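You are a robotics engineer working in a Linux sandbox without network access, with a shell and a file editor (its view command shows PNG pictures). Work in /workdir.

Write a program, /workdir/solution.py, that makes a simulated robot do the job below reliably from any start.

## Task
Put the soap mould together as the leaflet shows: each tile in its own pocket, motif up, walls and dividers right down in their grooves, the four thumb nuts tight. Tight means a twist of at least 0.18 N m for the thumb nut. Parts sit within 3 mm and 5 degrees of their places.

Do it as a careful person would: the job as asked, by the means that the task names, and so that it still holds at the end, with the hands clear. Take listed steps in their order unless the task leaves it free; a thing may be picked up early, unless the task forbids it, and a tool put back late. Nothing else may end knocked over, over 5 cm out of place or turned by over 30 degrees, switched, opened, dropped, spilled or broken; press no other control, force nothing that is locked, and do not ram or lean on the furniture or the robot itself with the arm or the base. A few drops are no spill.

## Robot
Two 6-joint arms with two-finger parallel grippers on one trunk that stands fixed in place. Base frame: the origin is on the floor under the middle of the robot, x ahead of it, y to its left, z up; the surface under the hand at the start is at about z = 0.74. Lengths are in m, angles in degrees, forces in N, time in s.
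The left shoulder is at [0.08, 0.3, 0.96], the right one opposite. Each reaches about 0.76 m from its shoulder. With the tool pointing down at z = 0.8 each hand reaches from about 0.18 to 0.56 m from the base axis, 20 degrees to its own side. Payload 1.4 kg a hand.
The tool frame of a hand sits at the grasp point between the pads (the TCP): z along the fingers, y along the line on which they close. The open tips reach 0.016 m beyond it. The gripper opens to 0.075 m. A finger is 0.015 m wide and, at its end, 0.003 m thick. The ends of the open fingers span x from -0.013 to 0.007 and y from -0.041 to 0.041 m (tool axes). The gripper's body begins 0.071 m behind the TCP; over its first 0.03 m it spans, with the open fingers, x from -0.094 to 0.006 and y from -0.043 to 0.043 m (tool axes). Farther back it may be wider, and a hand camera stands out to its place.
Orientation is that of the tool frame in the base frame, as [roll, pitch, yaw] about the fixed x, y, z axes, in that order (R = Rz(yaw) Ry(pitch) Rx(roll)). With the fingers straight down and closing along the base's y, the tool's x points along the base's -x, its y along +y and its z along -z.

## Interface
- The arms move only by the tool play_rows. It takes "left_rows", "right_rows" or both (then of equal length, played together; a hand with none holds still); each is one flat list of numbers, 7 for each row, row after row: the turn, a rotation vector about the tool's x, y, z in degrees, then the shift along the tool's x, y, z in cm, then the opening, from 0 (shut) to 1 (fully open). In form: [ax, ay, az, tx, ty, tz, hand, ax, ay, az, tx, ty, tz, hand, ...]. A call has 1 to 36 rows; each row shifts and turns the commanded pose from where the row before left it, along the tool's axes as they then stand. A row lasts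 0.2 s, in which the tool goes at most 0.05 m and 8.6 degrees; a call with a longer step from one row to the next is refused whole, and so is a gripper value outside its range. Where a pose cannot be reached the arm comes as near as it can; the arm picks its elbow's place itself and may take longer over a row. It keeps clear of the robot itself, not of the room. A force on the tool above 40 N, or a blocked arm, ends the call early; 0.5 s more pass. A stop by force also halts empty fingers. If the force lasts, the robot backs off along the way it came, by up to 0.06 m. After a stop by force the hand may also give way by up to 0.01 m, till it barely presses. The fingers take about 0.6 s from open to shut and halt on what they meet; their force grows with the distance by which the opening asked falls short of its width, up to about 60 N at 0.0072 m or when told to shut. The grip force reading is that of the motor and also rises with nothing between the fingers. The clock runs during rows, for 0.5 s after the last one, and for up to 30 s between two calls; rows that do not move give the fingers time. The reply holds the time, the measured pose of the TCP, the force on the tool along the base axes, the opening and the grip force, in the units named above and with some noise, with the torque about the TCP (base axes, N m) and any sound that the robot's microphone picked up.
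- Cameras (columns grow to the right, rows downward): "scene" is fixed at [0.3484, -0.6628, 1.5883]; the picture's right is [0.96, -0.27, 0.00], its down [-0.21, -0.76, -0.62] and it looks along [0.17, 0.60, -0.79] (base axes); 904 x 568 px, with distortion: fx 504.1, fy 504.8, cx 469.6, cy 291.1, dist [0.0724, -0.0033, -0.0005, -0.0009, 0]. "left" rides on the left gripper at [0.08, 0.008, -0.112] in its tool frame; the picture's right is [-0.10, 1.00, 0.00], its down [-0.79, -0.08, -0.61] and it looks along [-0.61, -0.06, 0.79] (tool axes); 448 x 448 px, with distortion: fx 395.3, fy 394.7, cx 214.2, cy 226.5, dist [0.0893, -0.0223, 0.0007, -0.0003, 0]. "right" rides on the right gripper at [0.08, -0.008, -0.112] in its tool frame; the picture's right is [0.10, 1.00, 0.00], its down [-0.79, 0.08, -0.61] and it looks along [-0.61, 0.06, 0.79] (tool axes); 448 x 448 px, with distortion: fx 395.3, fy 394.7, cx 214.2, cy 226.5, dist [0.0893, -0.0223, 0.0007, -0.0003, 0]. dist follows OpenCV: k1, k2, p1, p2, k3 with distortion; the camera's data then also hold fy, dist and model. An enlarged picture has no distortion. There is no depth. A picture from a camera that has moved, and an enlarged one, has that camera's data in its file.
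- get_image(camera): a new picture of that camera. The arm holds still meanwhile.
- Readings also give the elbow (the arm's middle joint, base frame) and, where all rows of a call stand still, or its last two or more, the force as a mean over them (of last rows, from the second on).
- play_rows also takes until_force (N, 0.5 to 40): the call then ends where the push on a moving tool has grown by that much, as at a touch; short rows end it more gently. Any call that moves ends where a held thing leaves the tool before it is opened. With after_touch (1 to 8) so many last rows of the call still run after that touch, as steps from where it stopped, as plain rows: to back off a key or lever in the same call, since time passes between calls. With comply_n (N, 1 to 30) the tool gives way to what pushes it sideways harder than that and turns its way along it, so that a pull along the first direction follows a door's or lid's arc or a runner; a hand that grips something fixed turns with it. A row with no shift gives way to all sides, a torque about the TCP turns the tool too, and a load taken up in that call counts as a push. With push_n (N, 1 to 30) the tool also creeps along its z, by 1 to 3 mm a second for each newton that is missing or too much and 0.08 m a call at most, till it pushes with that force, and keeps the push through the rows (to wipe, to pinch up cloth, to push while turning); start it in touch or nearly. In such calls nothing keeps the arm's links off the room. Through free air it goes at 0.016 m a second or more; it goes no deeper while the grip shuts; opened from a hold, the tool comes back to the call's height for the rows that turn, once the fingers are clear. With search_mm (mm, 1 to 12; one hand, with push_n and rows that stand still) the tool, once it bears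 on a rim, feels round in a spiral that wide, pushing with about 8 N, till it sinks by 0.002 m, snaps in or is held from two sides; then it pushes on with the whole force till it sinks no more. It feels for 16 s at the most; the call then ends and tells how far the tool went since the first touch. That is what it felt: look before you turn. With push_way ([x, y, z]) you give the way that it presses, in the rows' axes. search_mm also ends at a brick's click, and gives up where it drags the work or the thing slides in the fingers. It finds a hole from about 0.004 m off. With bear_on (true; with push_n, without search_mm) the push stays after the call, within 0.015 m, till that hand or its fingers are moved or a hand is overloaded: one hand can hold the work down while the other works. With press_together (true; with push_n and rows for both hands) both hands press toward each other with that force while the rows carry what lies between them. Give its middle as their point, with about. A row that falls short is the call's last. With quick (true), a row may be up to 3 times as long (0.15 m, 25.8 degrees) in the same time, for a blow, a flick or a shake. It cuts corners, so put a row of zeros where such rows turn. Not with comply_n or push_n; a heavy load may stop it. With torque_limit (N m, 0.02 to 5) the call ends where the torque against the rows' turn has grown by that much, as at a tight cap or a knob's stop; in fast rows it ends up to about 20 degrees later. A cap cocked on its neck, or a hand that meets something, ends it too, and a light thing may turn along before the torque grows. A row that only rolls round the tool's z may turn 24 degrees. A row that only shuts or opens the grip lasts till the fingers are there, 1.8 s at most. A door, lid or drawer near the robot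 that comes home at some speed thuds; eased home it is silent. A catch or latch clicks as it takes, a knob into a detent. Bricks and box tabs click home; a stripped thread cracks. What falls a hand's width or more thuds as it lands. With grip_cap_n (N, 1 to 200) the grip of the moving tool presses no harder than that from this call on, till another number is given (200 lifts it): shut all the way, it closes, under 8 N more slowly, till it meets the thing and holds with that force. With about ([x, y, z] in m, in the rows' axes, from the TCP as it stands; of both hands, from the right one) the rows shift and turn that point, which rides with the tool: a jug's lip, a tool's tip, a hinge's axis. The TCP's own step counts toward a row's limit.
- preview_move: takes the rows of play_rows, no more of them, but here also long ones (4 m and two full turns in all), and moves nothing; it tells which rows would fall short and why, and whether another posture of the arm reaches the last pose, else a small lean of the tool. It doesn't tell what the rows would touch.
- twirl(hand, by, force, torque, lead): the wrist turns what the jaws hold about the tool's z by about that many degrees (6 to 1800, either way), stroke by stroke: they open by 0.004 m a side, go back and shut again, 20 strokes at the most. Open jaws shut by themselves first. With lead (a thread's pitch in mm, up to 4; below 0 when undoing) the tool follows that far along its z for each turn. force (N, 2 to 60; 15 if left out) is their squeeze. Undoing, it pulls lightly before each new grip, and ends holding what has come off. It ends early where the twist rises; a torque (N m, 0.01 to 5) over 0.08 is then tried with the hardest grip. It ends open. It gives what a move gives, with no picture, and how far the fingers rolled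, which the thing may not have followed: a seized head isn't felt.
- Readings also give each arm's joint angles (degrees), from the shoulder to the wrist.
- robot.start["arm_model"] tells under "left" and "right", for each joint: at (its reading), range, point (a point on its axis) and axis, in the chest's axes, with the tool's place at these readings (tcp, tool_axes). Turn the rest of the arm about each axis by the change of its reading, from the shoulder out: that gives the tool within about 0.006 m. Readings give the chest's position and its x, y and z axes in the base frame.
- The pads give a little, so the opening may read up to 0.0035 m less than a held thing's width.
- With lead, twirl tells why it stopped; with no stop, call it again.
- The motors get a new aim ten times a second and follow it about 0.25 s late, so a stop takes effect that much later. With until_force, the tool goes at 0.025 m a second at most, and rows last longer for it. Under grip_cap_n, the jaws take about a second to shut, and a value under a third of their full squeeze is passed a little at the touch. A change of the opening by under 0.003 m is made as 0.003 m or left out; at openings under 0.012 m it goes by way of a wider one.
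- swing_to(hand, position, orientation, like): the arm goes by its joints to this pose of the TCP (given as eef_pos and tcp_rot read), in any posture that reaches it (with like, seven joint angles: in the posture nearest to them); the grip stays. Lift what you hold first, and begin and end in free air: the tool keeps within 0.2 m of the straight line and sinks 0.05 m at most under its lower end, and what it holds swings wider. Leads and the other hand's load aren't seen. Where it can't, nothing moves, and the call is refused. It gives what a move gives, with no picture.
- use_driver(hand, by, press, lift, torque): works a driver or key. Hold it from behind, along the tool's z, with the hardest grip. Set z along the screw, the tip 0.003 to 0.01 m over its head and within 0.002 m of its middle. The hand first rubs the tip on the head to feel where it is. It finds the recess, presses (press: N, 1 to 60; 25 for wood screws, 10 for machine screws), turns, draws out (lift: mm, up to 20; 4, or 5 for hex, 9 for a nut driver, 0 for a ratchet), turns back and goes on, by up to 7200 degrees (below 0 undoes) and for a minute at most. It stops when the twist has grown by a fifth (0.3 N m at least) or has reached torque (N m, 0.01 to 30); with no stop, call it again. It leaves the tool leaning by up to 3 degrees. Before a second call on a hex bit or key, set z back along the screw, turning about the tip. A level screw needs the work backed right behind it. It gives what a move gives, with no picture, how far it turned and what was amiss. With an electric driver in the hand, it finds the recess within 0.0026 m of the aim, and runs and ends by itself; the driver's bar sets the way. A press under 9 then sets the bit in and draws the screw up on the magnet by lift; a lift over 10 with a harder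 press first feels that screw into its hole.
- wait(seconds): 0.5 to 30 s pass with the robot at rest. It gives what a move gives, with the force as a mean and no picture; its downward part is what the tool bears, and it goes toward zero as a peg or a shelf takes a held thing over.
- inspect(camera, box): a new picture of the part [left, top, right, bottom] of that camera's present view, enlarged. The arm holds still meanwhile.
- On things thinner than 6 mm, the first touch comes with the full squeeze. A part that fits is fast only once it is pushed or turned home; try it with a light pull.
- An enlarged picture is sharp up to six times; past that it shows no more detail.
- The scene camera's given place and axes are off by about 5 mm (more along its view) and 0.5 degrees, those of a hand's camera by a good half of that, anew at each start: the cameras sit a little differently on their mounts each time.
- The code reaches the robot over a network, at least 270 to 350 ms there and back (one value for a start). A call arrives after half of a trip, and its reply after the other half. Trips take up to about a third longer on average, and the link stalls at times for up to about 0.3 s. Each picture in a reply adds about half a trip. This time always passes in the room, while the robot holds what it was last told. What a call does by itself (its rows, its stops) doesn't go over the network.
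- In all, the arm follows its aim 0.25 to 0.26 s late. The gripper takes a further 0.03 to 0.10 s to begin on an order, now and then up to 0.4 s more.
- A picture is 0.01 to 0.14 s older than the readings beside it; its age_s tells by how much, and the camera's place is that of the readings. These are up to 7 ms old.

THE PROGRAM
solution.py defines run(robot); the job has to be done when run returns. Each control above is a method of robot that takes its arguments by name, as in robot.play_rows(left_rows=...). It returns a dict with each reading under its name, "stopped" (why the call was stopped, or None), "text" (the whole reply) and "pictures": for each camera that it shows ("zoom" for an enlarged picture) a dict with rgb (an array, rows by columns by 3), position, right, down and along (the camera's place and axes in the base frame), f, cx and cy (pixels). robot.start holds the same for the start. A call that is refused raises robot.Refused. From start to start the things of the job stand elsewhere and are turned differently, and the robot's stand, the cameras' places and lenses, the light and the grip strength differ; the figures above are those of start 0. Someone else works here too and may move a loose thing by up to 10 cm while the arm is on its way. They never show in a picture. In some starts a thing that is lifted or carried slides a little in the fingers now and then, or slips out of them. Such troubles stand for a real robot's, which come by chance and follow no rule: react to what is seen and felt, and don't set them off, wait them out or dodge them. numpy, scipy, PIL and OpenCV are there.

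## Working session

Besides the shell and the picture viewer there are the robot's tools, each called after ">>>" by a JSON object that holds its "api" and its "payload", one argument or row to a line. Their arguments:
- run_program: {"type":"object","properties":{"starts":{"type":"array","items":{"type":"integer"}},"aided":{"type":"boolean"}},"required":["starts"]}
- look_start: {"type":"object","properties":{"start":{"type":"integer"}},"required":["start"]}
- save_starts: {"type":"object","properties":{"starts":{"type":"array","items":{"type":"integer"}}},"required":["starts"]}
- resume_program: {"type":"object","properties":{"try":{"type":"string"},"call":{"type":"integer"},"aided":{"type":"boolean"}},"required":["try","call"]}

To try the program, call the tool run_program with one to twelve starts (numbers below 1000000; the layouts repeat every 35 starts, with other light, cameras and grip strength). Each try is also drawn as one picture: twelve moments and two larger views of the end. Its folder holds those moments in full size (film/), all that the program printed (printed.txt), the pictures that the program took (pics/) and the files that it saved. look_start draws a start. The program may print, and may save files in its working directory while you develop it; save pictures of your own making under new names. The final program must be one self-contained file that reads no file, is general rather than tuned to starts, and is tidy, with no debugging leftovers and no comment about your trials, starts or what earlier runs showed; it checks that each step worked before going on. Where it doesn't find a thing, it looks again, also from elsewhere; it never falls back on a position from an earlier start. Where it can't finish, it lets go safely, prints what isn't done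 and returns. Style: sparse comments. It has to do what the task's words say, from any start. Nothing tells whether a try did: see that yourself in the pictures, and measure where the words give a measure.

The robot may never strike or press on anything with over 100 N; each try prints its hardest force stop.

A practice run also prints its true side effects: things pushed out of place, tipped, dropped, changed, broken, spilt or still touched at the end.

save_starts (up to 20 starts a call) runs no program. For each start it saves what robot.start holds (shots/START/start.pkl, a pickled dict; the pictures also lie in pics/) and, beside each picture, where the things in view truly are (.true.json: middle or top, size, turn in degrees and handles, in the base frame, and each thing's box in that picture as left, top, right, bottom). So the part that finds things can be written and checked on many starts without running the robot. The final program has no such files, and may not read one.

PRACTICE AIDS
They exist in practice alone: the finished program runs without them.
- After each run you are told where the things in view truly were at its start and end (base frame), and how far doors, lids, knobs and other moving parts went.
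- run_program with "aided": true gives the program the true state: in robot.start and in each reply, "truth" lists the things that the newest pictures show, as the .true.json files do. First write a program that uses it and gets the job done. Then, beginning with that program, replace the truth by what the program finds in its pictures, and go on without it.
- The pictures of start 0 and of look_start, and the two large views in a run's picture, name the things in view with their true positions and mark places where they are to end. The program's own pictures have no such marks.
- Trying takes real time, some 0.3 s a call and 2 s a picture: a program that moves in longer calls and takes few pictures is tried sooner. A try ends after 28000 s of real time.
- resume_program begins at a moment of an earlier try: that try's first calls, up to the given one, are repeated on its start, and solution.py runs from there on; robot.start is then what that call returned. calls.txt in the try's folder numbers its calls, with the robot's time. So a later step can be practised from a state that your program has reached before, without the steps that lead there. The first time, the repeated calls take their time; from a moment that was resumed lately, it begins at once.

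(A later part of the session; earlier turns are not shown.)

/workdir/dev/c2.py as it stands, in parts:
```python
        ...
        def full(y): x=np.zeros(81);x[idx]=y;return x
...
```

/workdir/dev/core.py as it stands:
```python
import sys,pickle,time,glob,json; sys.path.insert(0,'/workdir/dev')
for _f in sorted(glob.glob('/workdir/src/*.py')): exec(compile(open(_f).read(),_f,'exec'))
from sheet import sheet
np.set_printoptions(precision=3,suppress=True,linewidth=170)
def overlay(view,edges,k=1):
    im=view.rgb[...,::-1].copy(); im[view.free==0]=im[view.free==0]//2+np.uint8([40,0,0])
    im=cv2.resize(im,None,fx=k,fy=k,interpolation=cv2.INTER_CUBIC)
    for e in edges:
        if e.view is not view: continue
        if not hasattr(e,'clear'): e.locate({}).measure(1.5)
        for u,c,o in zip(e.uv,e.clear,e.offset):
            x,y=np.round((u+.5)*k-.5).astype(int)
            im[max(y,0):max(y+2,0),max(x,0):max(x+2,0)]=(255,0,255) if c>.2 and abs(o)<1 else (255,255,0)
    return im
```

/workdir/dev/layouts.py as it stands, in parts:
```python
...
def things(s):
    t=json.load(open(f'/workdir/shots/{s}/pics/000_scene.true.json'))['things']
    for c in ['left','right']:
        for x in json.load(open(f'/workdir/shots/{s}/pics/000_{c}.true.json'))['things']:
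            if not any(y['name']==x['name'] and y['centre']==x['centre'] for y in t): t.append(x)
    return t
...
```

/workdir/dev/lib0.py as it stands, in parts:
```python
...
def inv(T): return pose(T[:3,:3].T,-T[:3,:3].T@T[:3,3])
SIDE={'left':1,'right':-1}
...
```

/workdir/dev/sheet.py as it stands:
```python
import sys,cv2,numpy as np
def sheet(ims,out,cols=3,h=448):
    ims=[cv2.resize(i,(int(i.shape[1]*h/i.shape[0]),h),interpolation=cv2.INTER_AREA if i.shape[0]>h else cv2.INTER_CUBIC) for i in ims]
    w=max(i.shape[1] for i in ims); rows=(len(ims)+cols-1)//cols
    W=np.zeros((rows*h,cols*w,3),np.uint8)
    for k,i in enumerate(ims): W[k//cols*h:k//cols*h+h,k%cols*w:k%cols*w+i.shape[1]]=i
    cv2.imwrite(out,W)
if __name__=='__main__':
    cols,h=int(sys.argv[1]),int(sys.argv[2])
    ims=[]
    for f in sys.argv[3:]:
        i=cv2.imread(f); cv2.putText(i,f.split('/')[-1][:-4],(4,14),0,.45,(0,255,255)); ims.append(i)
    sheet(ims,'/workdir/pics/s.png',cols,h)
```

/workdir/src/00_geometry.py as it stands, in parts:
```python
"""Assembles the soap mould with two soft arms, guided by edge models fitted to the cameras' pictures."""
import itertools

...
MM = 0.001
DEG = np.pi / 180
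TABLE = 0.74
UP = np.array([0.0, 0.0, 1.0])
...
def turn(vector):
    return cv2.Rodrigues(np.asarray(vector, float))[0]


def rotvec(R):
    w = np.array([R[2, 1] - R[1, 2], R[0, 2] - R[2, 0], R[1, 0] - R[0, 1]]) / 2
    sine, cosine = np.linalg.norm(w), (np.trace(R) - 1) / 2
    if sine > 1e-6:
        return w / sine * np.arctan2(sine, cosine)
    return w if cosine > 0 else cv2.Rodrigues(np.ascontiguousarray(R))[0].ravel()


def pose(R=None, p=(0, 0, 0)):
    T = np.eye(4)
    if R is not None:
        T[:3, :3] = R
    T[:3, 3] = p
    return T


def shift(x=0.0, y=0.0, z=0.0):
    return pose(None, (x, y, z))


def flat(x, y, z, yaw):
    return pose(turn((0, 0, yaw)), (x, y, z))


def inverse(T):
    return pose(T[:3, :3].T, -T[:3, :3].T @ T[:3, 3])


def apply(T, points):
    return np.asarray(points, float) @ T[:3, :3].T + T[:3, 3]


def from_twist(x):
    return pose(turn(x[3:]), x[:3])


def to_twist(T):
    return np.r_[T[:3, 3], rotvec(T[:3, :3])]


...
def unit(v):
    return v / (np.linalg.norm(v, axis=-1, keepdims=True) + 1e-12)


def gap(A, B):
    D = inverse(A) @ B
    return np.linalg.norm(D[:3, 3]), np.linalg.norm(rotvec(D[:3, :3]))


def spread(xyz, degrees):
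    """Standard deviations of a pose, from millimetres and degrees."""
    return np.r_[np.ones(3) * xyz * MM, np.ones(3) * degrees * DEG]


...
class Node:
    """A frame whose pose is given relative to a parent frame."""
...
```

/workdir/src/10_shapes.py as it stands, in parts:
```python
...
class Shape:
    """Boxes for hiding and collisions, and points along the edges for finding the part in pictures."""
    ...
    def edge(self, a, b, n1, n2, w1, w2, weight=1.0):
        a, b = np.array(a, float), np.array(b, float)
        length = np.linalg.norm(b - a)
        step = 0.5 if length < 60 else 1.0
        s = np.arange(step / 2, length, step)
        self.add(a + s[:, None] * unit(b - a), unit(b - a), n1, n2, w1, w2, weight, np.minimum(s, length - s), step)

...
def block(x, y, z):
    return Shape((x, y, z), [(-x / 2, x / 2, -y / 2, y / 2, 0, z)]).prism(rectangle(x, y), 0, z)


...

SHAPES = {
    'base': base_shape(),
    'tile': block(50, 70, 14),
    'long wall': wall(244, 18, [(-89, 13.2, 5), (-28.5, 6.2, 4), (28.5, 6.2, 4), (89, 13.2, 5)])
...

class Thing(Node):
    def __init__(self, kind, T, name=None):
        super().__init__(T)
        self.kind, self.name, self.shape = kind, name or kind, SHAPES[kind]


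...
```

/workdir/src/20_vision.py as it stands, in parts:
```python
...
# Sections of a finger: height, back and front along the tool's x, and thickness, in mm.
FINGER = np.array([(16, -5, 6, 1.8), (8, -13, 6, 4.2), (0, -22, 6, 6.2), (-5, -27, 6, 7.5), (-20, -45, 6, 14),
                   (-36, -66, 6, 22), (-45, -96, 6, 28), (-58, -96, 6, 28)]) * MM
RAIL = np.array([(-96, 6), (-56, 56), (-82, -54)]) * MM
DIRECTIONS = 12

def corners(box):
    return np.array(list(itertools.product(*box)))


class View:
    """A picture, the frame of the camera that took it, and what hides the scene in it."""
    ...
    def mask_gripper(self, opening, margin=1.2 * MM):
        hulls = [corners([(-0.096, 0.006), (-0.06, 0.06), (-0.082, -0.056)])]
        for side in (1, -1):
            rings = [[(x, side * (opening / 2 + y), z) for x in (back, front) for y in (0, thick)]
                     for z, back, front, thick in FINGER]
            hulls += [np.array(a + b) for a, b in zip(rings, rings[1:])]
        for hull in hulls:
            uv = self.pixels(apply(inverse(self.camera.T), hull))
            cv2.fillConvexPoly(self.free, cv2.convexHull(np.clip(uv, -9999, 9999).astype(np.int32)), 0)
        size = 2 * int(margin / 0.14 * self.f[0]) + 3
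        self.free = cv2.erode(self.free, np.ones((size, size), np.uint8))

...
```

View /workdir/pics/s.png

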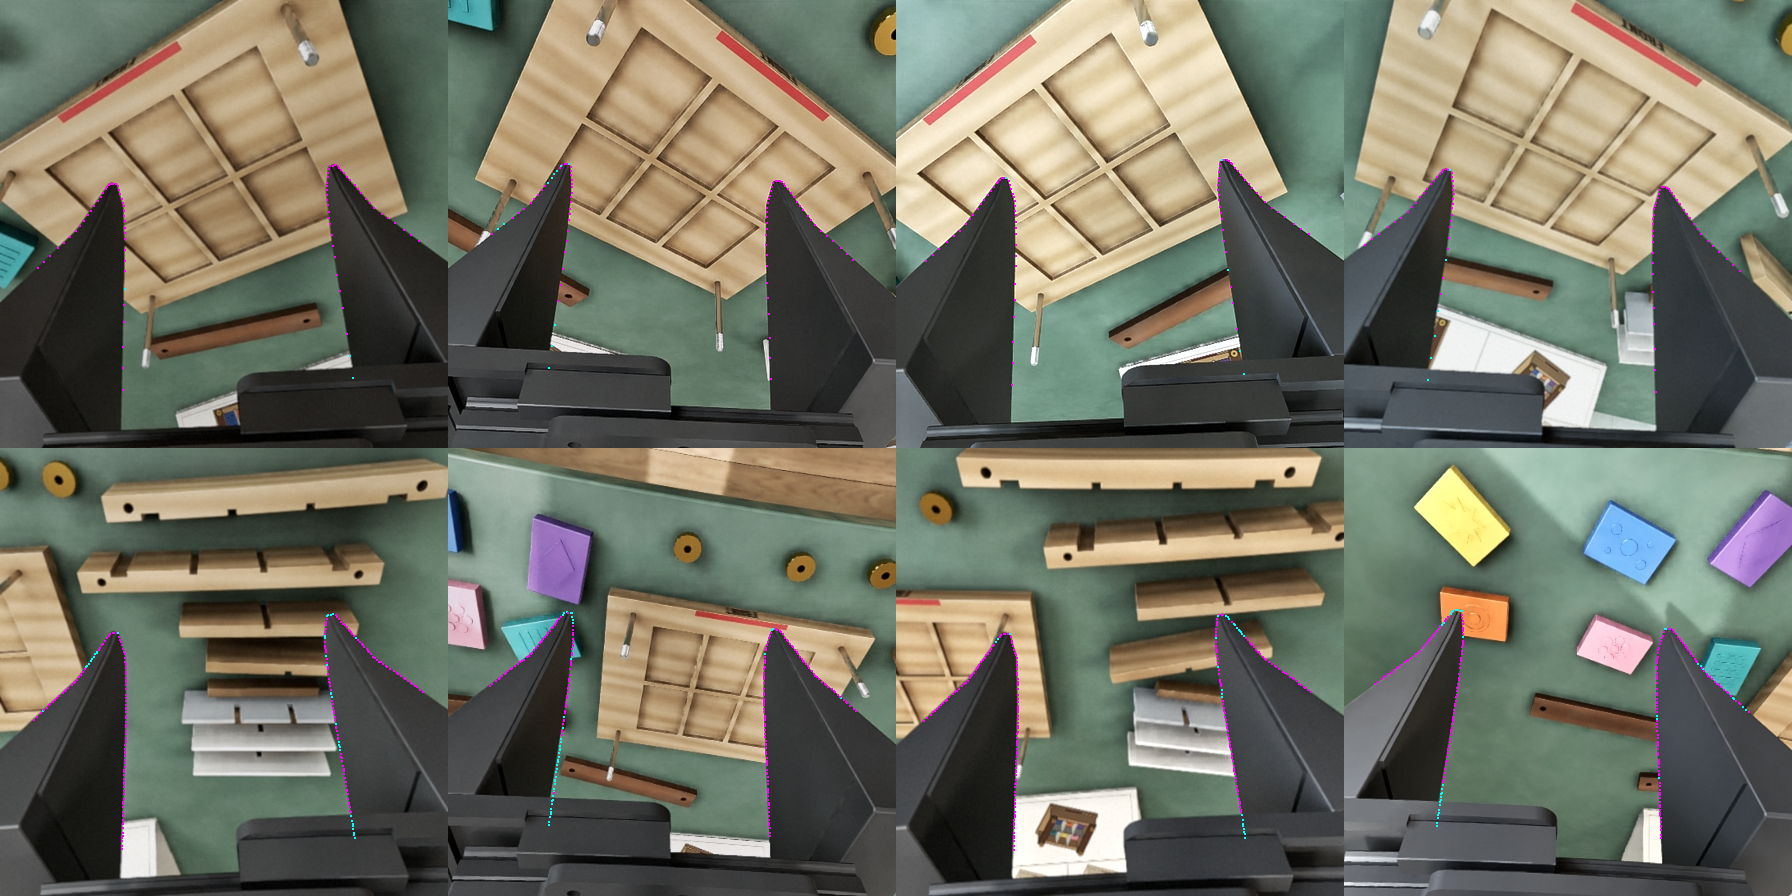

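```bash
cd /workdir && python3 - <<'EOF'
import sys; sys.path.insert(0,'dev')
exec(open('dev/lib0.py').read())
for s in (0,11):
    L=pickle.load(open(f'runs/007_start{s}/log.pkl','rb'))
    for h in SIDE:
        M=[inv(pose(Rot.from_euler('xyz',l['st'][h+'_tcp_rot'],degrees=True).as_matrix(),l['st'][h+'_eef_pos']))@pose(np.array([l['pic']['right'],l['pic']['down'],l['pic']['along']]).T,l['pic']['position']) for l in L if l['cam']==h]
        print(s,h,np.mean(M,0)[:3,3]*1e3,np.mean(M,0)[:3,2],np.mean(M,0)[:3,0])
EOF
python3 - <<'EOF'
import re
s=open('/workdir/src/00_geometry.py').read()
s=s.replace('''def inverse(T):
    return pose(T[:3, :3].T, -T[:3, :3].T @ T[:3, 3])
''','''inverse = np.linalg.inv
''')
s=s.replace('''def gap(A, B):''','''def between(A, B, share):
    return pose(A[:3, :3] @ turn(share * rotvec(A[:3, :3].T @ B[:3, :3])), A[:3, 3] + share * (B[:3, 3] - A[:3, 3]))


def line(A, B, step, angle=6 * DEG):
    """Evenly spaced poses after A, up to B."""
    count = int(max(np.array(gap(A, B)) / (step, angle))) + 1
    return [between(A, B, (i + 1) / count) for i in range(count)]


def downward(yaw, tilt=0.0, p=(0, 0, 0)):
    """A tool that points down, its camera looking towards yaw; tilt swings the fingers that way."""
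    return pose(turn((0, 0, yaw)) @ turn((0, -tilt, 0)) @ np.diag([-1.0, 1.0, -1.0]), p)


def gap(A, B):''')
open('/workdir/src/00_geometry.py','w').write(s)

s=open('/workdir/src/10_shapes.py').read()
s=s.replace("'tile': block(50, 70, 14),","'tile': block(70, 50, 14),")
s=s.replace('''SHAPES = {''','''def open_fingers_shape():
    """The outline of the open fingers as a hand's camera sees it, in the tool's frame."""
    outline = np.array([(6.4, 14.6, -29.6), (6.4, 11.4, -21.6), (6.4, 7.8, -13.6), (6.4, 6.2, -5.6), (6.4, 4.8, 2.4),
                        (6.4, 3.4, 10.4), (6.4, 2.7, 14.4), (6.4, 0, 14.4), (0.4, 0, 14.7), (-4.6, 0, 14.5),
                        (-8.6, 0, 10.2), (-13.6, 0, 4.9), (-21.6, 0, -5.6), (-31.6, 0, -21.8)]) + (0, 37.5, 0)
    shape, facing = Shape((0, 0, 0), [0] * 6), np.array([0.6, 0, -0.8])
    for points in (outline, outline * (1, -1, 1)):
        for a, b in zip(points, points[1:]):
            shape.edge(a, b, facing, facing, 99, 99)
    shape.points[:, 15] = 1
    return shape


SHAPES = {
    'fingers': open_fingers_shape(),''')
s=s.replace('''class Thing(Node):
    def __init__(self, kind, T, name=None):
        super().__init__(T)''','''class Thing(Node):
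    def __init__(self, kind, T, name=None, parent=None):
        super().__init__(T, parent)''')
open('/workdir/src/10_shapes.py','w').write(s)

s=open('/workdir/src/20_vision.py').read()
s=s.replace('''FINGER = np.array([(16, -5, 6, 1.8), (8, -13, 6, 4.2), (0, -22, 6, 6.2), (-5, -27, 6, 7.5), (-20, -45, 6, 14),
                   (-36, -66, 6, 22), (-45, -96, 6, 28), (-58, -96, 6, 28)]) * MM
RAIL = np.array([(-96, 6), (-56, 56), (-82, -54)]) * MM
''','''FINGER = np.array([(15.5, -5, 6.5, 2.4), (8, -12, 6.5, 3.8), (0, -20, 6.5, 5.3), (-13, -33, 6.5, 8), (-22, -44, 6.5, 12),
                   (-37, -66, 6.5, 19), (-47, -96, 6.5, 26), (-60, -96, 6.5, 28)]) * MM
''')
s=s.replace("corners([(-0.096, 0.006), (-0.06, 0.06), (-0.082, -0.056)])","corners([(-0.096, -0.001), (-0.06, 0.06), (-0.085, -0.059)])")
open('/workdir/src/20_vision.py','w').write(s)
EOF
cat > src/30_arm.py <<'EOF'
# ---------------------------------------------------------------- the arms

LIMITS = np.array([(-148, 173), (-88, 118), (2, 175), (-88, 88), (2, 178), (-118, 118)]) * DEG
STRAIGHTEST = 24 * DEG
WIDEST = 0.075


class Trouble(Exception):
    """A step did not work."""


def camera_pose(picture):
    return pose(np.c_[picture['right'], picture['down'], picture['along']], picture['position'])


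class Arm:
    """The readings' kinematics, and a calibrated copy of them that tells where the tool truly is."""

    def __init__(self, name):
        self.name, self.side = name, 1 if name == 'left' else -1
        s = self.side
        self.foot = np.array([0.06, 0.3 * s, 0.96])
        self.pivots = self.foot + [(0, 0, 0), (0.02, 0, 0), (0.02, 0, 0.264), (-0.04, 0, 0.509), (-0.04, 0, 0.583),
                                   (-0.04, 0, 0.583), (0.004, -0.1663 * s, 0.583)]
        self.axes = np.array([(0, 0, -s), (0, 1, 0), (0, 1, 0), (0, 1, 0), (-s, 0, 0), (0, 1, 0)], float)
        self.home = pose(np.array([(1, 0, 0), (0, 0, -s), (0, s, 0)]), self.pivots[6])
        self.screws = np.zeros((6, 4, 4))
        for screw, axis, pivot in zip(self.screws, self.axes, self.pivots):
            screw[:3, :3], screw[:3, 3] = np.cross(np.eye(3), axis), np.cross(pivot, axis)
        along = unit(np.array([-0.6092, -0.0596 * s, 0.7908]))
        right = unit(np.cross(along, UP))
        self.mount = pose(np.c_[right, np.cross(along, right), along], (0.08, 0.0078 * s, -0.112))
        self.tool = Node(np.eye(4))
        self.camera = Node(self.mount.copy(), self.tool)
        self.sightings, self.flaws, self.doubt = [], np.zeros(48), np.eye(48)
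        self.links = self.flawed_links(self.flaws)
        self.fix = np.eye(4)
        self.q = self.read = self.aim = self.opening = self.held = None
        self.asked = WIDEST

    def flawed_links(self, flaws):
        """Each link is a little out of shape, and each joint reads off."""
        twists = flaws[:42].reshape(7, 6) * np.vstack([spread(10, 0.5), [spread(1.5, 0.3)] * 6])
        twists[:6, 3:] += self.axes * (flaws[42:] * (1, 1.5, 1.5, 3, 2, 2) * DEG)[:, None]
        return [shift(*p) @ from_twist(x) @ shift(*-p) for p, x in zip(self.pivots, twists)]

    def forward(self, q, links=None):
        q = np.asarray(q)[..., None, None]
        T = np.eye(4)
        for i, screw in enumerate(self.screws):
            if links:
                T = T @ links[i]
            T = T @ (np.eye(4) + np.sin(q[..., i, :, :]) * screw + (1 - np.cos(q[..., i, :, :])) * screw @ screw)
        return (T @ links[6] if links else T) @ self.home

    def backward(self, T):
        x, z = T[..., :3, 0], T[..., :3, 2]
        wrist = T[..., :3, 3] - 0.1663 * z - 0.044 * x - self.foot
        out = unit(wrist * (1, 1, 0))
        dot = lambda a, b: (a * b).sum(-1)
        pitch = np.arctan2(dot(z, out), z[..., 2]) % (2 * np.pi)
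        level = out * np.cos(pitch)[..., None] - UP * np.sin(pitch)[..., None]
        r, h = dot(wrist, out) - 0.02 - 0.074 * np.sin(pitch), wrist[..., 2] - 0.074 * np.cos(pitch)
        upper, fore = 0.264, np.hypot(0.06, 0.245)
        bend = np.arccos(np.clip((r * r + h * h - upper ** 2 - fore ** 2) / (2 * upper * fore), -1, 1))
        q2 = np.arctan2(r, h) - np.arctan2(fore * np.sin(bend), upper + fore * np.cos(bend))
        q3 = bend + np.arctan2(0.06, 0.245)
        return np.stack([-self.side * np.arctan2(out[..., 1], out[..., 0]), q2, q3, pitch - q2 - q3,
                         np.arccos(np.clip(-self.side * dot(z, np.cross(UP, out)), -1, 1)),
                         -self.side * np.arctan2(dot(np.cross(level, x), z), dot(level, x))], -1)

    def truly(self, q):
        return self.fix @ self.forward(q, self.links)

    def solve(self, T):
        """The joint readings at which the tool truly has this pose (or these poses)."""
        T = np.asarray(T)
        q = self.backward(T)
        for _ in range(4):
            q = self.backward(self.forward(q) @ inverse(self.truly(q)) @ T)
        return q

    def ease(self, q):
        """How far the posture is from the nearest joint limit and from the stretched arm."""
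        return np.minimum(np.minimum(q - LIMITS[:, 0], LIMITS[:, 1] - q).min(-1) - 2 * DEG, q[..., 2] - STRAIGHTEST)

    def take(self, read):
        self.read = read
        self.tool.T = self.truly(self.q) @ inverse(self.forward(self.q)) @ read

    def keep_fix(self):
        """Keeps what a fit has made of the tool's pose as a correction for the moves nearby."""
        fitted = self.tool.T
        self.fix = np.eye(4)
        self.take(self.read)
        self.fix, self.tool.T = fitted @ inverse(self.tool.T), fitted

    def linearise(self, q):
        """The camera's pose, and how it changes with the flaws."""
        C = self.forward(q, self.links) @ self.camera.T
        back = inverse(C)
        D = np.array([back @ self.forward(q, self.flawed_links(self.flaws + step)) @ self.camera.T
                      for step in 1e-3 * np.eye(48)])
        return C, np.moveaxis(np.concatenate([D[..., :3, 3], D[..., (2, 0, 1), (1, 2, 0)]], -1), 0, -1) / 1e-3

    def camera_doubt(self, q):
        J = self.linearise(q)[1]
        return J @ self.doubt @ np.swapaxes(J, -1, -2) + np.diag(spread(0.8, 0.15) ** 2)

    def learn(self, covariance):
        """Takes the camera's fitted pose as a sighting, and fits the flaws to all sightings."""
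        slack = inverse(self.forward(self.q)) @ self.read
        seen = self.camera.world @ inverse(self.camera.T) @ inverse(slack) @ self.camera.T
        self.sightings.append((self.q, seen, inverse(np.linalg.cholesky(covariance + np.diag(spread(0.6, 0.12) ** 2)))))
        qs, seen, whiten = map(np.array, zip(*self.sightings))
        for _ in range(2):
            C, J = self.linearise(qs)
            r = np.einsum('nij,nj->ni', whiten, [to_twist(D) for D in inverse(C) @ seen])
            w = 1 / np.sqrt(1 + (r * r).mean(1) / 9) if _ else np.ones(len(r))
            J, r = (w[:, None, None] * whiten @ J).reshape(-1, 48), (w[:, None] * r).ravel()
            self.doubt = inverse(J.T @ J + np.eye(48))
            self.flaws = self.flaws + self.doubt @ (J.T @ r - self.flaws)
            self.links = self.flawed_links(self.flaws)
        self.take(self.read)


class Rig:
    """Talks to the robot."""

    def __init__(self, robot):
        self.robot = robot
        self.left, self.right = self.arms = Arm('left'), Arm('right')
        self.scene = Node(camera_pose(robot.start['pictures']['scene']))
        self.update(robot.start)

    def other(self, arm):
        return self.arms[arm is self.left]

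    def update(self, reply):
        self.reply = reply
        for arm in self.arms:
            roll, pitch, yaw = np.array(reply[arm.name + '_tcp_rot']) * DEG
            arm.q = np.delete(reply[arm.name + '_joint angles'], 2) * DEG
            arm.take(pose(turn((0, 0, yaw)) @ turn((0, pitch, 0)) @ turn((roll, 0, 0)), reply[arm.name + '_eef_pos']))
            arm.opening = reply[arm.name + '_opening']
            arm.aim = arm.read
        return reply

    def play(self, paths, **options):
        """Plays paths of poses, given as the readings would have them, and tells why they were stopped, if so."""
        count = max(map(len, paths.values()))
        for first in range(0, count, 36):
            rows, aims = {}, {}
            for arm, path in paths.items():
                poses = [arm.aim] + [path[min(i, len(path) - 1)] for i in range(first, min(first + 36, count))]
                steps = np.array([to_twist(inverse(a) @ b) for a, b in zip(poses, poses[1:])])
                table = np.c_[steps[:, 3:] / DEG, steps[:, :3] * 100, np.full(len(steps), arm.asked / WIDEST)]
                rows[arm.name + '_rows'], aims[arm] = np.round(table, 5).ravel().tolist(), poses[-1]
            stopped = self.update(self.robot.play_rows(**rows, **options))['stopped']
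            if stopped:
                return stopped
            if first + 36 < count:
                for arm, aim in aims.items():
                    arm.aim = aim

    def rows_through(self, arm, postures, step=0.04):
        """Poses for a way through these postures, straight in the joints' space."""
        path, last = [], arm.q
        for q in postures:
            fine = arm.forward(np.linspace(last, q, 9))
            lengths = [max(np.array(gap(a, b)) / (step, 7.5 * DEG)) for a, b in zip(fine, fine[1:])]
            path += list(arm.forward(np.linspace(last, q, int(8 * max(lengths)) + 2)[1:]))
            last = q
        return path

    def rows_along(self, arm, poses, step):
        """Poses for a way that is truly straight between these poses."""
        path = [arm.tool.T]
        for T in poses:
            path += line(path[-1], T, step)
        postures = arm.solve(path[1:])
        if arm.ease(postures).min() < -6 * DEG:
            raise Trouble(f'the {arm.name} arm cannot reach there')
        return list(arm.forward(postures))

    def follow(self, paths, **options):
        stopped = self.play(paths, **options)
        if stopped:
            raise Trouble(stopped)

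    def move(self, arm, *poses, step=0.02, **options):
        self.follow({arm: self.rows_along(arm, poses, step)}, **options)

    def settle(self, arm, T, within=0.7 * MM, lever=0.05, tries=3):
        """Corrects the tool's pose till it is that near, for points as far from it as the lever."""
        for _ in range(tries):
            offset, angle = gap(arm.tool.T, T)
            if np.hypot(offset, angle * lever) < within:
                break
            self.move(arm, T)

    def grip(self, widths, **options):
        for arm, width in widths.items():
            arm.asked = float(np.clip(width, 0, WIDEST))
        self.play({arm: [arm.read] * (3 if arm.asked == 0 else 1) for arm in widths}, **options)

    def picture(self, camera, box=None):
        if box is None:
            return self.robot.get_image(camera=camera)['pictures'][camera]
        return self.robot.inspect(camera=camera, box=[int(round(b)) for b in box])['pictures']['zoom']

    def look(self, arm, box=None, masked=True):
        picture = self.picture(arm.name, box)
        camera = arm.camera
        if box is None:
            arm.take(camera_pose(picture) @ inverse(arm.mount))
            arm.aim = arm.read
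        else:
            camera = Node(pose((inverse(arm.read @ arm.mount) @ camera_pose(picture))[:3, :3]), camera)
        view = View(picture, camera)
        if masked:
            view.mask_gripper(arm.tool, arm.opening)
        return view


EOF
python3 - <<'EOF'
import sys,pickle,numpy as np
np.set_printoptions(precision=4,suppress=True)
L=pickle.load(open('/workdir/runs/007_start0/log.pkl','rb'))
for l in L:
    if l['tag'] in('tips','hand') : print(l['cam'],l['box'],{k:v for k,v in l['pic'].items() if k!='rgb'}) if l is L[-1] or l['st'][ 'left_opening']<.01 else 0
print([{k:v for k,v in l['pic'].items() if k!='rgb'} for l in L if l['tag']=='fingers' and l['st'][ 'left_opening']<.01])
EOF
```

```text
0 left [  80.627     7.7672 -111.9748] [-0.6098 -0.0598  0.7903] [-0.0985  0.9951 -0.0006]
0 right [  79.7071   -7.4625 -112.5194] [-0.6096  0.059   0.7905] [0.097  0.9953 0.0005]
11 left [  80.4511    8.1177 -111.8432] [-0.6096 -0.0588  0.7905] [-0.0966  0.9953 -0.0005]
11 right [  79.6203   -7.6251 -112.4991] [-0.6095  0.0604  0.7905] [ 0.0982  0.9952 -0.0002]
left [100, 110, 340, 350] {'position': array([0.3058, 0.1104, 0.9961]), 'right': array([0.516 , 0.8565, 0.0123]), 'down': array([ 0.5792, -0.3594,  0.7317]), 'along': array([ 0.631 , -0.3704, -0.6816]), 'f': 742.5, 'cx': 213.3, 'cy': 217.6, 'age_s': 0.078}
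scene [np.float64(256.5285465644764), np.float64(75.10419229192775), np.float64(436.5285465644764), np.float64(215.10419229192775)] {'position': array([ 0.3484, -0.6628,  1.5883]), 'right': array([ 0.9634, -0.2681,  0.    ]), 'down': array([-0.2107, -0.7571, -0.6185]), 'along': array([ 0.1658,  0.5958, -0.7858]), 'f': 2083.5, 'cx': 955.0, 'cy': 879.7, 'age_s': 0.079}
[{'position': array([0.3058, 0.1104, 0.9961]), 'right': array([0.516 , 0.8565, 0.0122]), 'down': array([ 0.5792, -0.3594,  0.7317]), 'along': array([ 0.631 , -0.3704, -0.6816]), 'f': 404.7, 'cx': 214.5, 'cy': 226.5, 'age_s': 0.092}]
```

```bash
cd /workdir && python3 - <<'EOF'
s=open('/workdir/src/30_arm.py').read()
a=s.index("    def look(self, arm")
s=s[:a]+'''    def look(self, arm, box=None):
        view = View(self.picture(arm.name, box), arm.camera)
        view.mask_gripper(arm.opening)
        return view


'''
s=s.replace('''        self.mount = pose(np.c_[right, np.cross(along, right), along], (0.08, 0.0078 * s, -0.112))
        self.tool = Node(np.eye(4))
        self.camera = Node(self.mount.copy(), self.tool)
''','''        self.tool = Node(np.eye(4))
        self.camera = Node(pose(np.c_[right, np.cross(along, right), along], (0.08, 0.0078 * s, -0.112)), self.tool)
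''')
open('/workdir/src/30_arm.py','w').write(s)
EOF
cat > src/40_plan.py <<'EOF'
# ---------------------------------------------------------------- planning

def grid(*ranges, step):
    axes = [np.linspace(a, b, int(np.ceil((b - a) / step)) + 1) for a, b in ranges]
    return np.array(list(itertools.product(*axes)))


def hull_points(box, step, margin):
    points = grid(*box, step=step)
    points = points[(abs(points[:, :, None] - np.array(box)) < 1e-9).any((1, 2))]
    return np.c_[points, np.full(len(points), margin)]


def gripper_points():
    """Points on a finger and on the rest of the hand, each with the room that it needs."""
    finger = []
    for z in np.r_[15.5:0:-3, -2:-61:-5.5] * MM:
        back, front, thick = (np.interp(-z, -FINGER[:, 0], FINGER[:, i]) for i in (1, 2, 3))
        room = np.interp(z, (-0.04, 0, 0.012), (0.003, 0.001, 0.0005))
        finger += [(x, y, z, room) for x, y in grid((back, front), (0, thick), step=0.0065) if y in (0, thick) or x in (back, front)]
    body = [hull_points([(-0.095, 0.006), (-0.048, 0.048), (-0.1, -0.06)], 0.014, 0.008),
            hull_points([(0.073, 0.097), (-0.02, 0.02), (-0.133, -0.109)], 0.013, 0.008),
            [(x, 0, -0.132, 0.012) for x in (0.0, 0.02, 0.04, 0.06)],
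            [(-0.044, 0, z, 0.045) for z in (-0.12, -0.15, -0.18, -0.21)]]
    return np.array(finger), np.vstack(body)


FINGER_POINTS, BODY_POINTS = gripper_points()
PART_POINTS = {kind: hull_points(np.c_[s.boxes[:, :, 0].min(0), s.boxes[:, :, 1].max(0)], 0.007 if kind != 'base' else 0.02, 0)
               for kind, s in SHAPES.items()}


def hand_points(opening, held=None):
    finger = FINGER_POINTS + (0, opening / 2, 0, 0)
    clouds = [finger, finger * (1, -1, 1, 1), BODY_POINTS]
    if held:
        clouds.append(np.c_[apply(held.T, PART_POINTS[held.kind][:, :3]), PART_POINTS[held.kind][:, 3]])
    return np.vstack(clouds)


def box_distance(points, boxes):
    d = np.maximum(boxes[:, :, 0] - points[:, None], points[:, None] - boxes[:, :, 1])
    return (np.linalg.norm(np.maximum(d, 0), axis=2) + np.minimum(d.max(2), 0)).min(1)


def clearance(T, cloud, things, enough=0.012, table=True):
    """The least room to spare between the points of a cloud at this pose and the things, or the table."""
    points, need = apply(T, cloud[:, :3]), cloud[:, 3]
    height = points[:, 2] - need - TABLE
    least = min(enough, height.min()) if table else enough
    points, need = points[height < 0.11], need[height < 0.11]
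    for thing in things if len(points) else ():
        W, boxes = thing.world, thing.shape.boxes
        local = (points - W[:3, 3]) @ W[:3, :3]
        near = box_distance(local, np.c_[boxes[:, :, 0].min(0), boxes[:, :, 1].max(0)][None]) - need < least
        if near.any():
            least = min(least, (box_distance(local[near], boxes) - need[near]).min())
    return least


def raised(T, height):
    return shift(z=height) @ T


def route(arm, goal, things):
    """Postures that lead to the goal over everything, the arm leaning back to lift its hand."""
    cloud = hand_points(max(arm.asked, arm.opening), arm.held)
    ends = [clearance(arm.truly(q), cloud, things) for q in (arm.q, goal)]

    def lifted(q, height):
        while arm.truly(q)[2, 3] < height and q[1] > -20 * DEG:
            q = np.minimum(q + np.array([0, -1, 0, 1, 0, 0]) * DEG, LIMITS[:, 1] - 3 * DEG)
        return q

    best = None
    for height in (0, 0.84, 0.88, 0.92, 0.97):
        way = [arm.q, lifted(arm.q, height), lifted(goal, height), goal]
        fine = np.vstack([np.linspace(a, b, int(abs(b - a) @ (0.5, 0.5, 0.4, 0.3, 0.3, 0.2) / 0.012) + 2) for a, b in zip(way, way[1:])])
        poses = arm.truly(fine)
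        room = np.inf
        for T in poses:
            allowed = [end + 0.25 * gap(T, E)[0] - 0.002 for end, E in zip(ends, poses[[0, -1]])]
            room = min(room, clearance(T, cloud, things, 0.02) - min(0.015, *allowed))
            if best and room < best[0]:
                break
        if not best or room > best[0]:
            best = room, [q for q, last in zip(way[1:], way) if abs(q - last).max() > 1e-6]
        if room >= 0:
            break
    return best[1]


# For each kind: heights of the fingertips over its underside, places along it, and how far the tool may lean across it.
GRIPS = {'tile': ((7,), (0, 8, 16), 0), 'long wall': ((29,), (0, 14, 45, 60), 12), 'end wall': ((31,), (0, 15, 30), 12),
         'long divider': ((33,), (0, 14, 45), 4), 'cross divider': ((33,), (18, 32, 45), 4), 'bar': ((2,), (0, 15, 30, 50), 0)}
# How far a part travels straight down into its place.
ENTRY = {'tile': 0.004, 'long wall': 0.075, 'end wall': 0.05, 'long divider': 0.05, 'cross divider': 0.05, 'bar': 0.025,
         'nut': 0.0}
HOVER = 0.03


def tip_pose(yaw, tilt, point):
    """The tool's pose with the middle of the fingertips over a point, and their lowest corner at its height."""
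    T = downward(yaw, tilt)
    tips = apply(T, [(-0.005, 0, 0.0155), (0.0065, 0, 0.0155)])
    T[:3, 3] = np.array(point) - np.r_[tips.mean(0)[:2], tips[:, 2].min()]
    return T


def grasps_of(kind):
    """Poses of the tool in the part's frame, and how bad each is."""
    if kind == 'nut':
        return np.array([downward(a * DEG, 0, (0, 0, 0.019)) for a in range(0, 360, 10)]), np.zeros(36)
    heights, places, _ = GRIPS[kind]
    options = list(itertools.product((0, np.pi), range(-25, 46, 5), heights, {*places, *(-p for p in places)}))
    poses = [tip_pose(yaw, tilt * DEG, (place * MM, 0, height * MM)) for yaw, tilt, height, place in options]
    scale = 12 if kind == 'tile' else 25
    return np.array(poses), np.array([((tilt - 5) / 20) ** 2 + (place / scale) ** 2 for _, tilt, _, place in options])


GRASPS = {kind: grasps_of(kind) for kind in ENTRY}


def strain(arm, poses, rise):
    """How awkward it is for the arm to be at these poses and that much above them."""
    q = arm.solve(np.array([poses, raised(poses, rise)]))
    ease = arm.ease(q).min(0)
    return np.where(ease > 0, (np.maximum(20 * DEG - ease, 0) / (10 * DEG)) ** 2 + ((q[0, :, 4] - np.pi / 2) / 0.9) ** 2, np.inf)


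class Plan:
    def __init__(self, arm, grasp, lean, opening, goal, cost):
        self.arm, self.grasp, self.lean, self.opening, self.goal, self.cost = arm, grasp, lean, opening, goal, cost

    def pick(self, part):
        return leaning(part.world, self.grasp, self.lean)


def leaning(W, grasps, lean):
    top = shift(z=0.04)
    return W @ top @ pose(turn((lean, 0, 0))) @ inverse(top) @ grasps


def plan(arm, part, goals, things, at=None, entry=None):
    """The best way to take a part and put it at one of the goals, or None."""
    grasps, cost = GRASPS[part.kind]
    others = [t for t in things if t is not part]
    lying = Thing(part.kind, part.world if at is None else at)
    width, most = part.shape.size[1], GRIPS.get(part.kind, (0, 0, 0))[2]
    entry = ENTRY[part.kind] if entry is None else entry
    leans = np.linspace(-most, most, 5 if most else 1) * DEG
    picking = np.array([strain(arm, leaning(lying.world, grasps, a), HOVER) + (a / (4 * DEG)) ** 2 for a in leans])
    total = np.array([cost + picking.min(0) + strain(arm, goal @ grasps, entry + 0.008) for goal in goals])
    best, takes = None, {}

    def take(g):
        T = leaning(lying.world, grasps[g], leans[picking[:, g].argmin()])
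        options = []
        for spare in (0.018, 0.011, 0.006):
            opening = min(width + spare, WIDEST)
            if clearance(T, hand_points(opening + 0.02), [lying], table=False) < 0.001 or clearance(T, hand_points(opening), []) < 0:
                break
            options.append((min(clearance(T, hand_points(opening), others, table=False), spare / 2 - 0.0005), opening))
            if options[-1][0] > 0.005:
                break
        return max(options, default=(-1, 0))

    for k, g in zip(*np.unravel_index(np.argsort(total, None), total.shape)):
        if total[k, g] >= (best.cost if best else np.inf):
            break
        if g not in takes:
            takes[g] = take(g)
        room, opening = takes[g]
        if room < 0.0003:
            continue
        there = clearance(goals[k] @ grasps[g], hand_points(width + 0.003), others, table=False)
        value = total[k, g] + (max(0.005 - room, 0) / 0.002) ** 2 + (max(0.003 - there, 0) / 0.0015) ** 2
        if there > 0 and (not best or value < best.cost):
            best = Plan(arm, grasps[g], leans[picking[:, g].argmin()], opening, goals[k], value)
    return best


def slot(x, y, z, *yaws):
    return [flat(x * MM, y * MM, z * MM, yaw * DEG) for yaw in yaws]


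# The leaflet's steps: for each place in the base's frame, what goes there and the poses that it may have.
STEPS = [
    [(colour, 'tile', slot(x, y, PLATE - POCKET_DEPTH, 90, -90)) for colour, (x, y) in POCKETS.items() if x == 0],
    [(colour, 'tile', slot(x, y, PLATE - POCKET_DEPTH, 90, -90)) for colour, (x, y) in POCKETS.items() if x != 0],
    [('long wall', 'long wall', slot(0, y, PLATE, 180 * (y > 0))) for y in (83.5, -83.5)],
    [('end wall', 'end wall', slot(x, 0, PLATE, np.sign(x) * 90)) for x in (89, -89)],
    [('long divider', 'long divider', slot(0, 0, PLATE, 0, 180))],
    [('cross divider', 'cross divider', slot(x, 0, PLATE, 90, -90)) for x in (28.5, -28.5)],
    [('bar', 'bar', slot(x, 0, PLATE + 50, 90, -90)) for x in (104, -104)],
    [('nut', 'nut', slot(x, y, STUD_TOP, 0)) for x, y in STUDS],
]


EOF
sed -i 's/^import itertools$/import itertools/' src/00_geometry.py
cat > dev/p1.py <<'EOF'
from core import *
L,R=Arm('left'),Arm('right')
def places(B):
    base=Thing('base',B); things=[base]; out=[]
    for step in STEPS:
        worst=0
        for name,kind,slots in step:
            best=np.inf
            for arm in ([R] if kind in('tile','bar') else [L] if kind!='nut' else [L,R]):
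                grasps,cost=GRASPS[kind]; w=SHAPES[kind].size[1]
                for s in slots:
                    tot=cost+strain(arm,B@s@grasps,ENTRY[kind]+.008)
                    if kind=='nut': best=min(best,np.sort(tot)[6]); continue
                    for g in np.argsort(tot):
                        if tot[g]>=best: break
                        key=(name,id(s),g)
                        if key not in cache: cache[key]=clearance(B@s@grasps[g],hand_points(w+.003),things,table=False)
                        c=cache[key]
                        if c>0: best=min(best,tot[g]+(max(.003-c,0)/.0015)**2)
            worst=max(worst,best); things.append(Thing(kind,B@slots[0]))
        out.append(worst)
    return out
cache={}
for yaw in (90,110,135,180,45,70):
    for x in (.38,.42,.46,.50):
        print(yaw,x,' | '.join(' '.join('%2.0f'%min(v,99) for v in places(flat(x,y,TABLE,yaw*DEG))) for y in (.08,.04,0,-.04)).replace('99','--'))
EOF
cd dev && time python3 p1.py
```

```text
90 0.38  0  3  0  0  0  1  5  1 |  0  2  0  0  0  1  3  0 |  0  2  1  0  0  1  1  0 |  0  2  1  1  0  1  1  0
90 0.42  1  5  1  0  0  1  6 -- |  0  3  1  0  0  1  4  3 |  0  2  2  1  0  1  2  1 |  0  2  3  2  0  1  1  3
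90 0.46  2  7  2  0  0  1 10 -- |  1  5  3  1  0  1  5 -- |  0  3  4  2  0  1  3 -- |  0  2  5  3  1  1  2 --
90 0.5  3 -- --  1  0  1 -- -- |  2  6 --  1  1  1  6 -- |  1  4 --  3  1  1  4 -- |  1  3 --  5  2  2  3 --
110 0.38  0  2  0  0  0  1  2 -- |  0  2  0  0  0  1  2 -- |  0  2  0  1  0  1  1  1 |  0  2  0  6  0  1  1  0
110 0.42  1  3  0  0  0  1  3 -- |  0  2  0  1  0  1  2 -- |  0  2  1  3  0  1  1 -- |  0  2  1 --  0  1  1  4
110 0.46  2  5  1  1  0  1  4 -- |  1  3  1  2  0  1  2 -- |  0  2  1  6  0  1  2 -- |  0  2  2 --  1  3  1 --
110 0.5  2  6  2  2  0  1  5 -- |  2  4  2  4  0  1  3 -- |  1  3  3 --  1  2  2 -- |  1  2  4 --  1  5  2 --
135 0.38  0  2  0  0  0  1  1  4 |  0  2  0  1  0  1  1 -- |  0  2  0 --  0  1  1 -- |  0  2  0 --  0  2  1 --
135 0.42  1  2  0  1  0  1  2 -- |  0  2  0 --  0  1  1 -- |  0  2  0 --  0  2  1 -- |  0  2  0 --  0 --  1 --
135 0.46  2  3  0 --  0  1  2 -- |  1  2  0 --  0  2  2 -- |  0  2  1 --  0 --  1 -- |  0  2  1 --  1 --  1 --
135 0.5  2  5  1 --  0  2  3 -- |  2  4  1 --  0 10  2 -- |  1  3  1 --  1 --  2 -- |  1  2  1 --  1 --  2 --
180 0.38  0  3  0  0  0  1  3 -- |  0  2  0  0  0  1  2  2 |  0  2  0  0  0  1  2  1 |  0  2  1  1  0  1  1  2
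180 0.42  1  5  0  0  0  1  6 -- |  0  3  0  1  0  1  4 -- |  0  2  1  1  0  1  3 -- |  0  2  2  2  0  1  2 --
180 0.46  2  7  0  2  0  1 -- -- |  1  6  1  3  0  1 10 -- |  0  4  2  4  0  1  6 -- |  0  3  3  5  1  2  4 --
180 0.5  4 --  1 --  0  1 -- -- |  3 --  2 --  0  2 -- -- |  1  8  3 --  1  3 -- -- |  1  6  5 --  1  4 -- --
45 0.38  0 --  1  0  0  1 --  2 |  0  2  2  0  0  1 -- -- |  0  1 --  0  0  1 -- -- |  0  1 --  0  0  1  5 --
45 0.42  1 --  2  0  0  1 -- -- |  0 -- --  0  0  1 -- -- |  0  3 --  0  0  1 -- -- |  0  1 --  0  1  1 -- --
45 0.46 -- -- --  0  0  1 -- -- |  1 -- --  0  0  1 -- -- |  0 -- --  0  1  1 -- -- |  0  4 --  1 --  1 -- --
45 0.5 -- -- --  1  0  1 -- -- | -- -- --  1  1  1 -- -- |  2 -- --  1  9  1 -- -- |  0 -- --  1 --  1 -- --
70 0.38  0  7  0  0  0  1 --  0 |  0  2  1  0  0  1 --  0 |  0  2  2  0  0  1  2  1 |  0  2  3  0  0  1  1 --
70 0.42  1 --  3  0  0  1 --  2 |  0  5  5  0  0  1 --  4 |  0  2 --  0  0  1  4 -- |  0  2 --  1  0  1  2 --
70 0.46  3 -- --  0  0  1 -- -- |  1 -- --  0  0  1 -- -- |  0  4 --  1  1  1 -- -- |  0  2 --  1  1  1  4 --
70 0.5  6 -- --  0  1  1 -- -- |  3 -- --  1  2  1 -- -- |  1  7 --  1  3  1 -- -- |  1  5 --  2 --  2  7 --
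real	0m12.299s
user	0m11.922s
sys	0m0.044s
```

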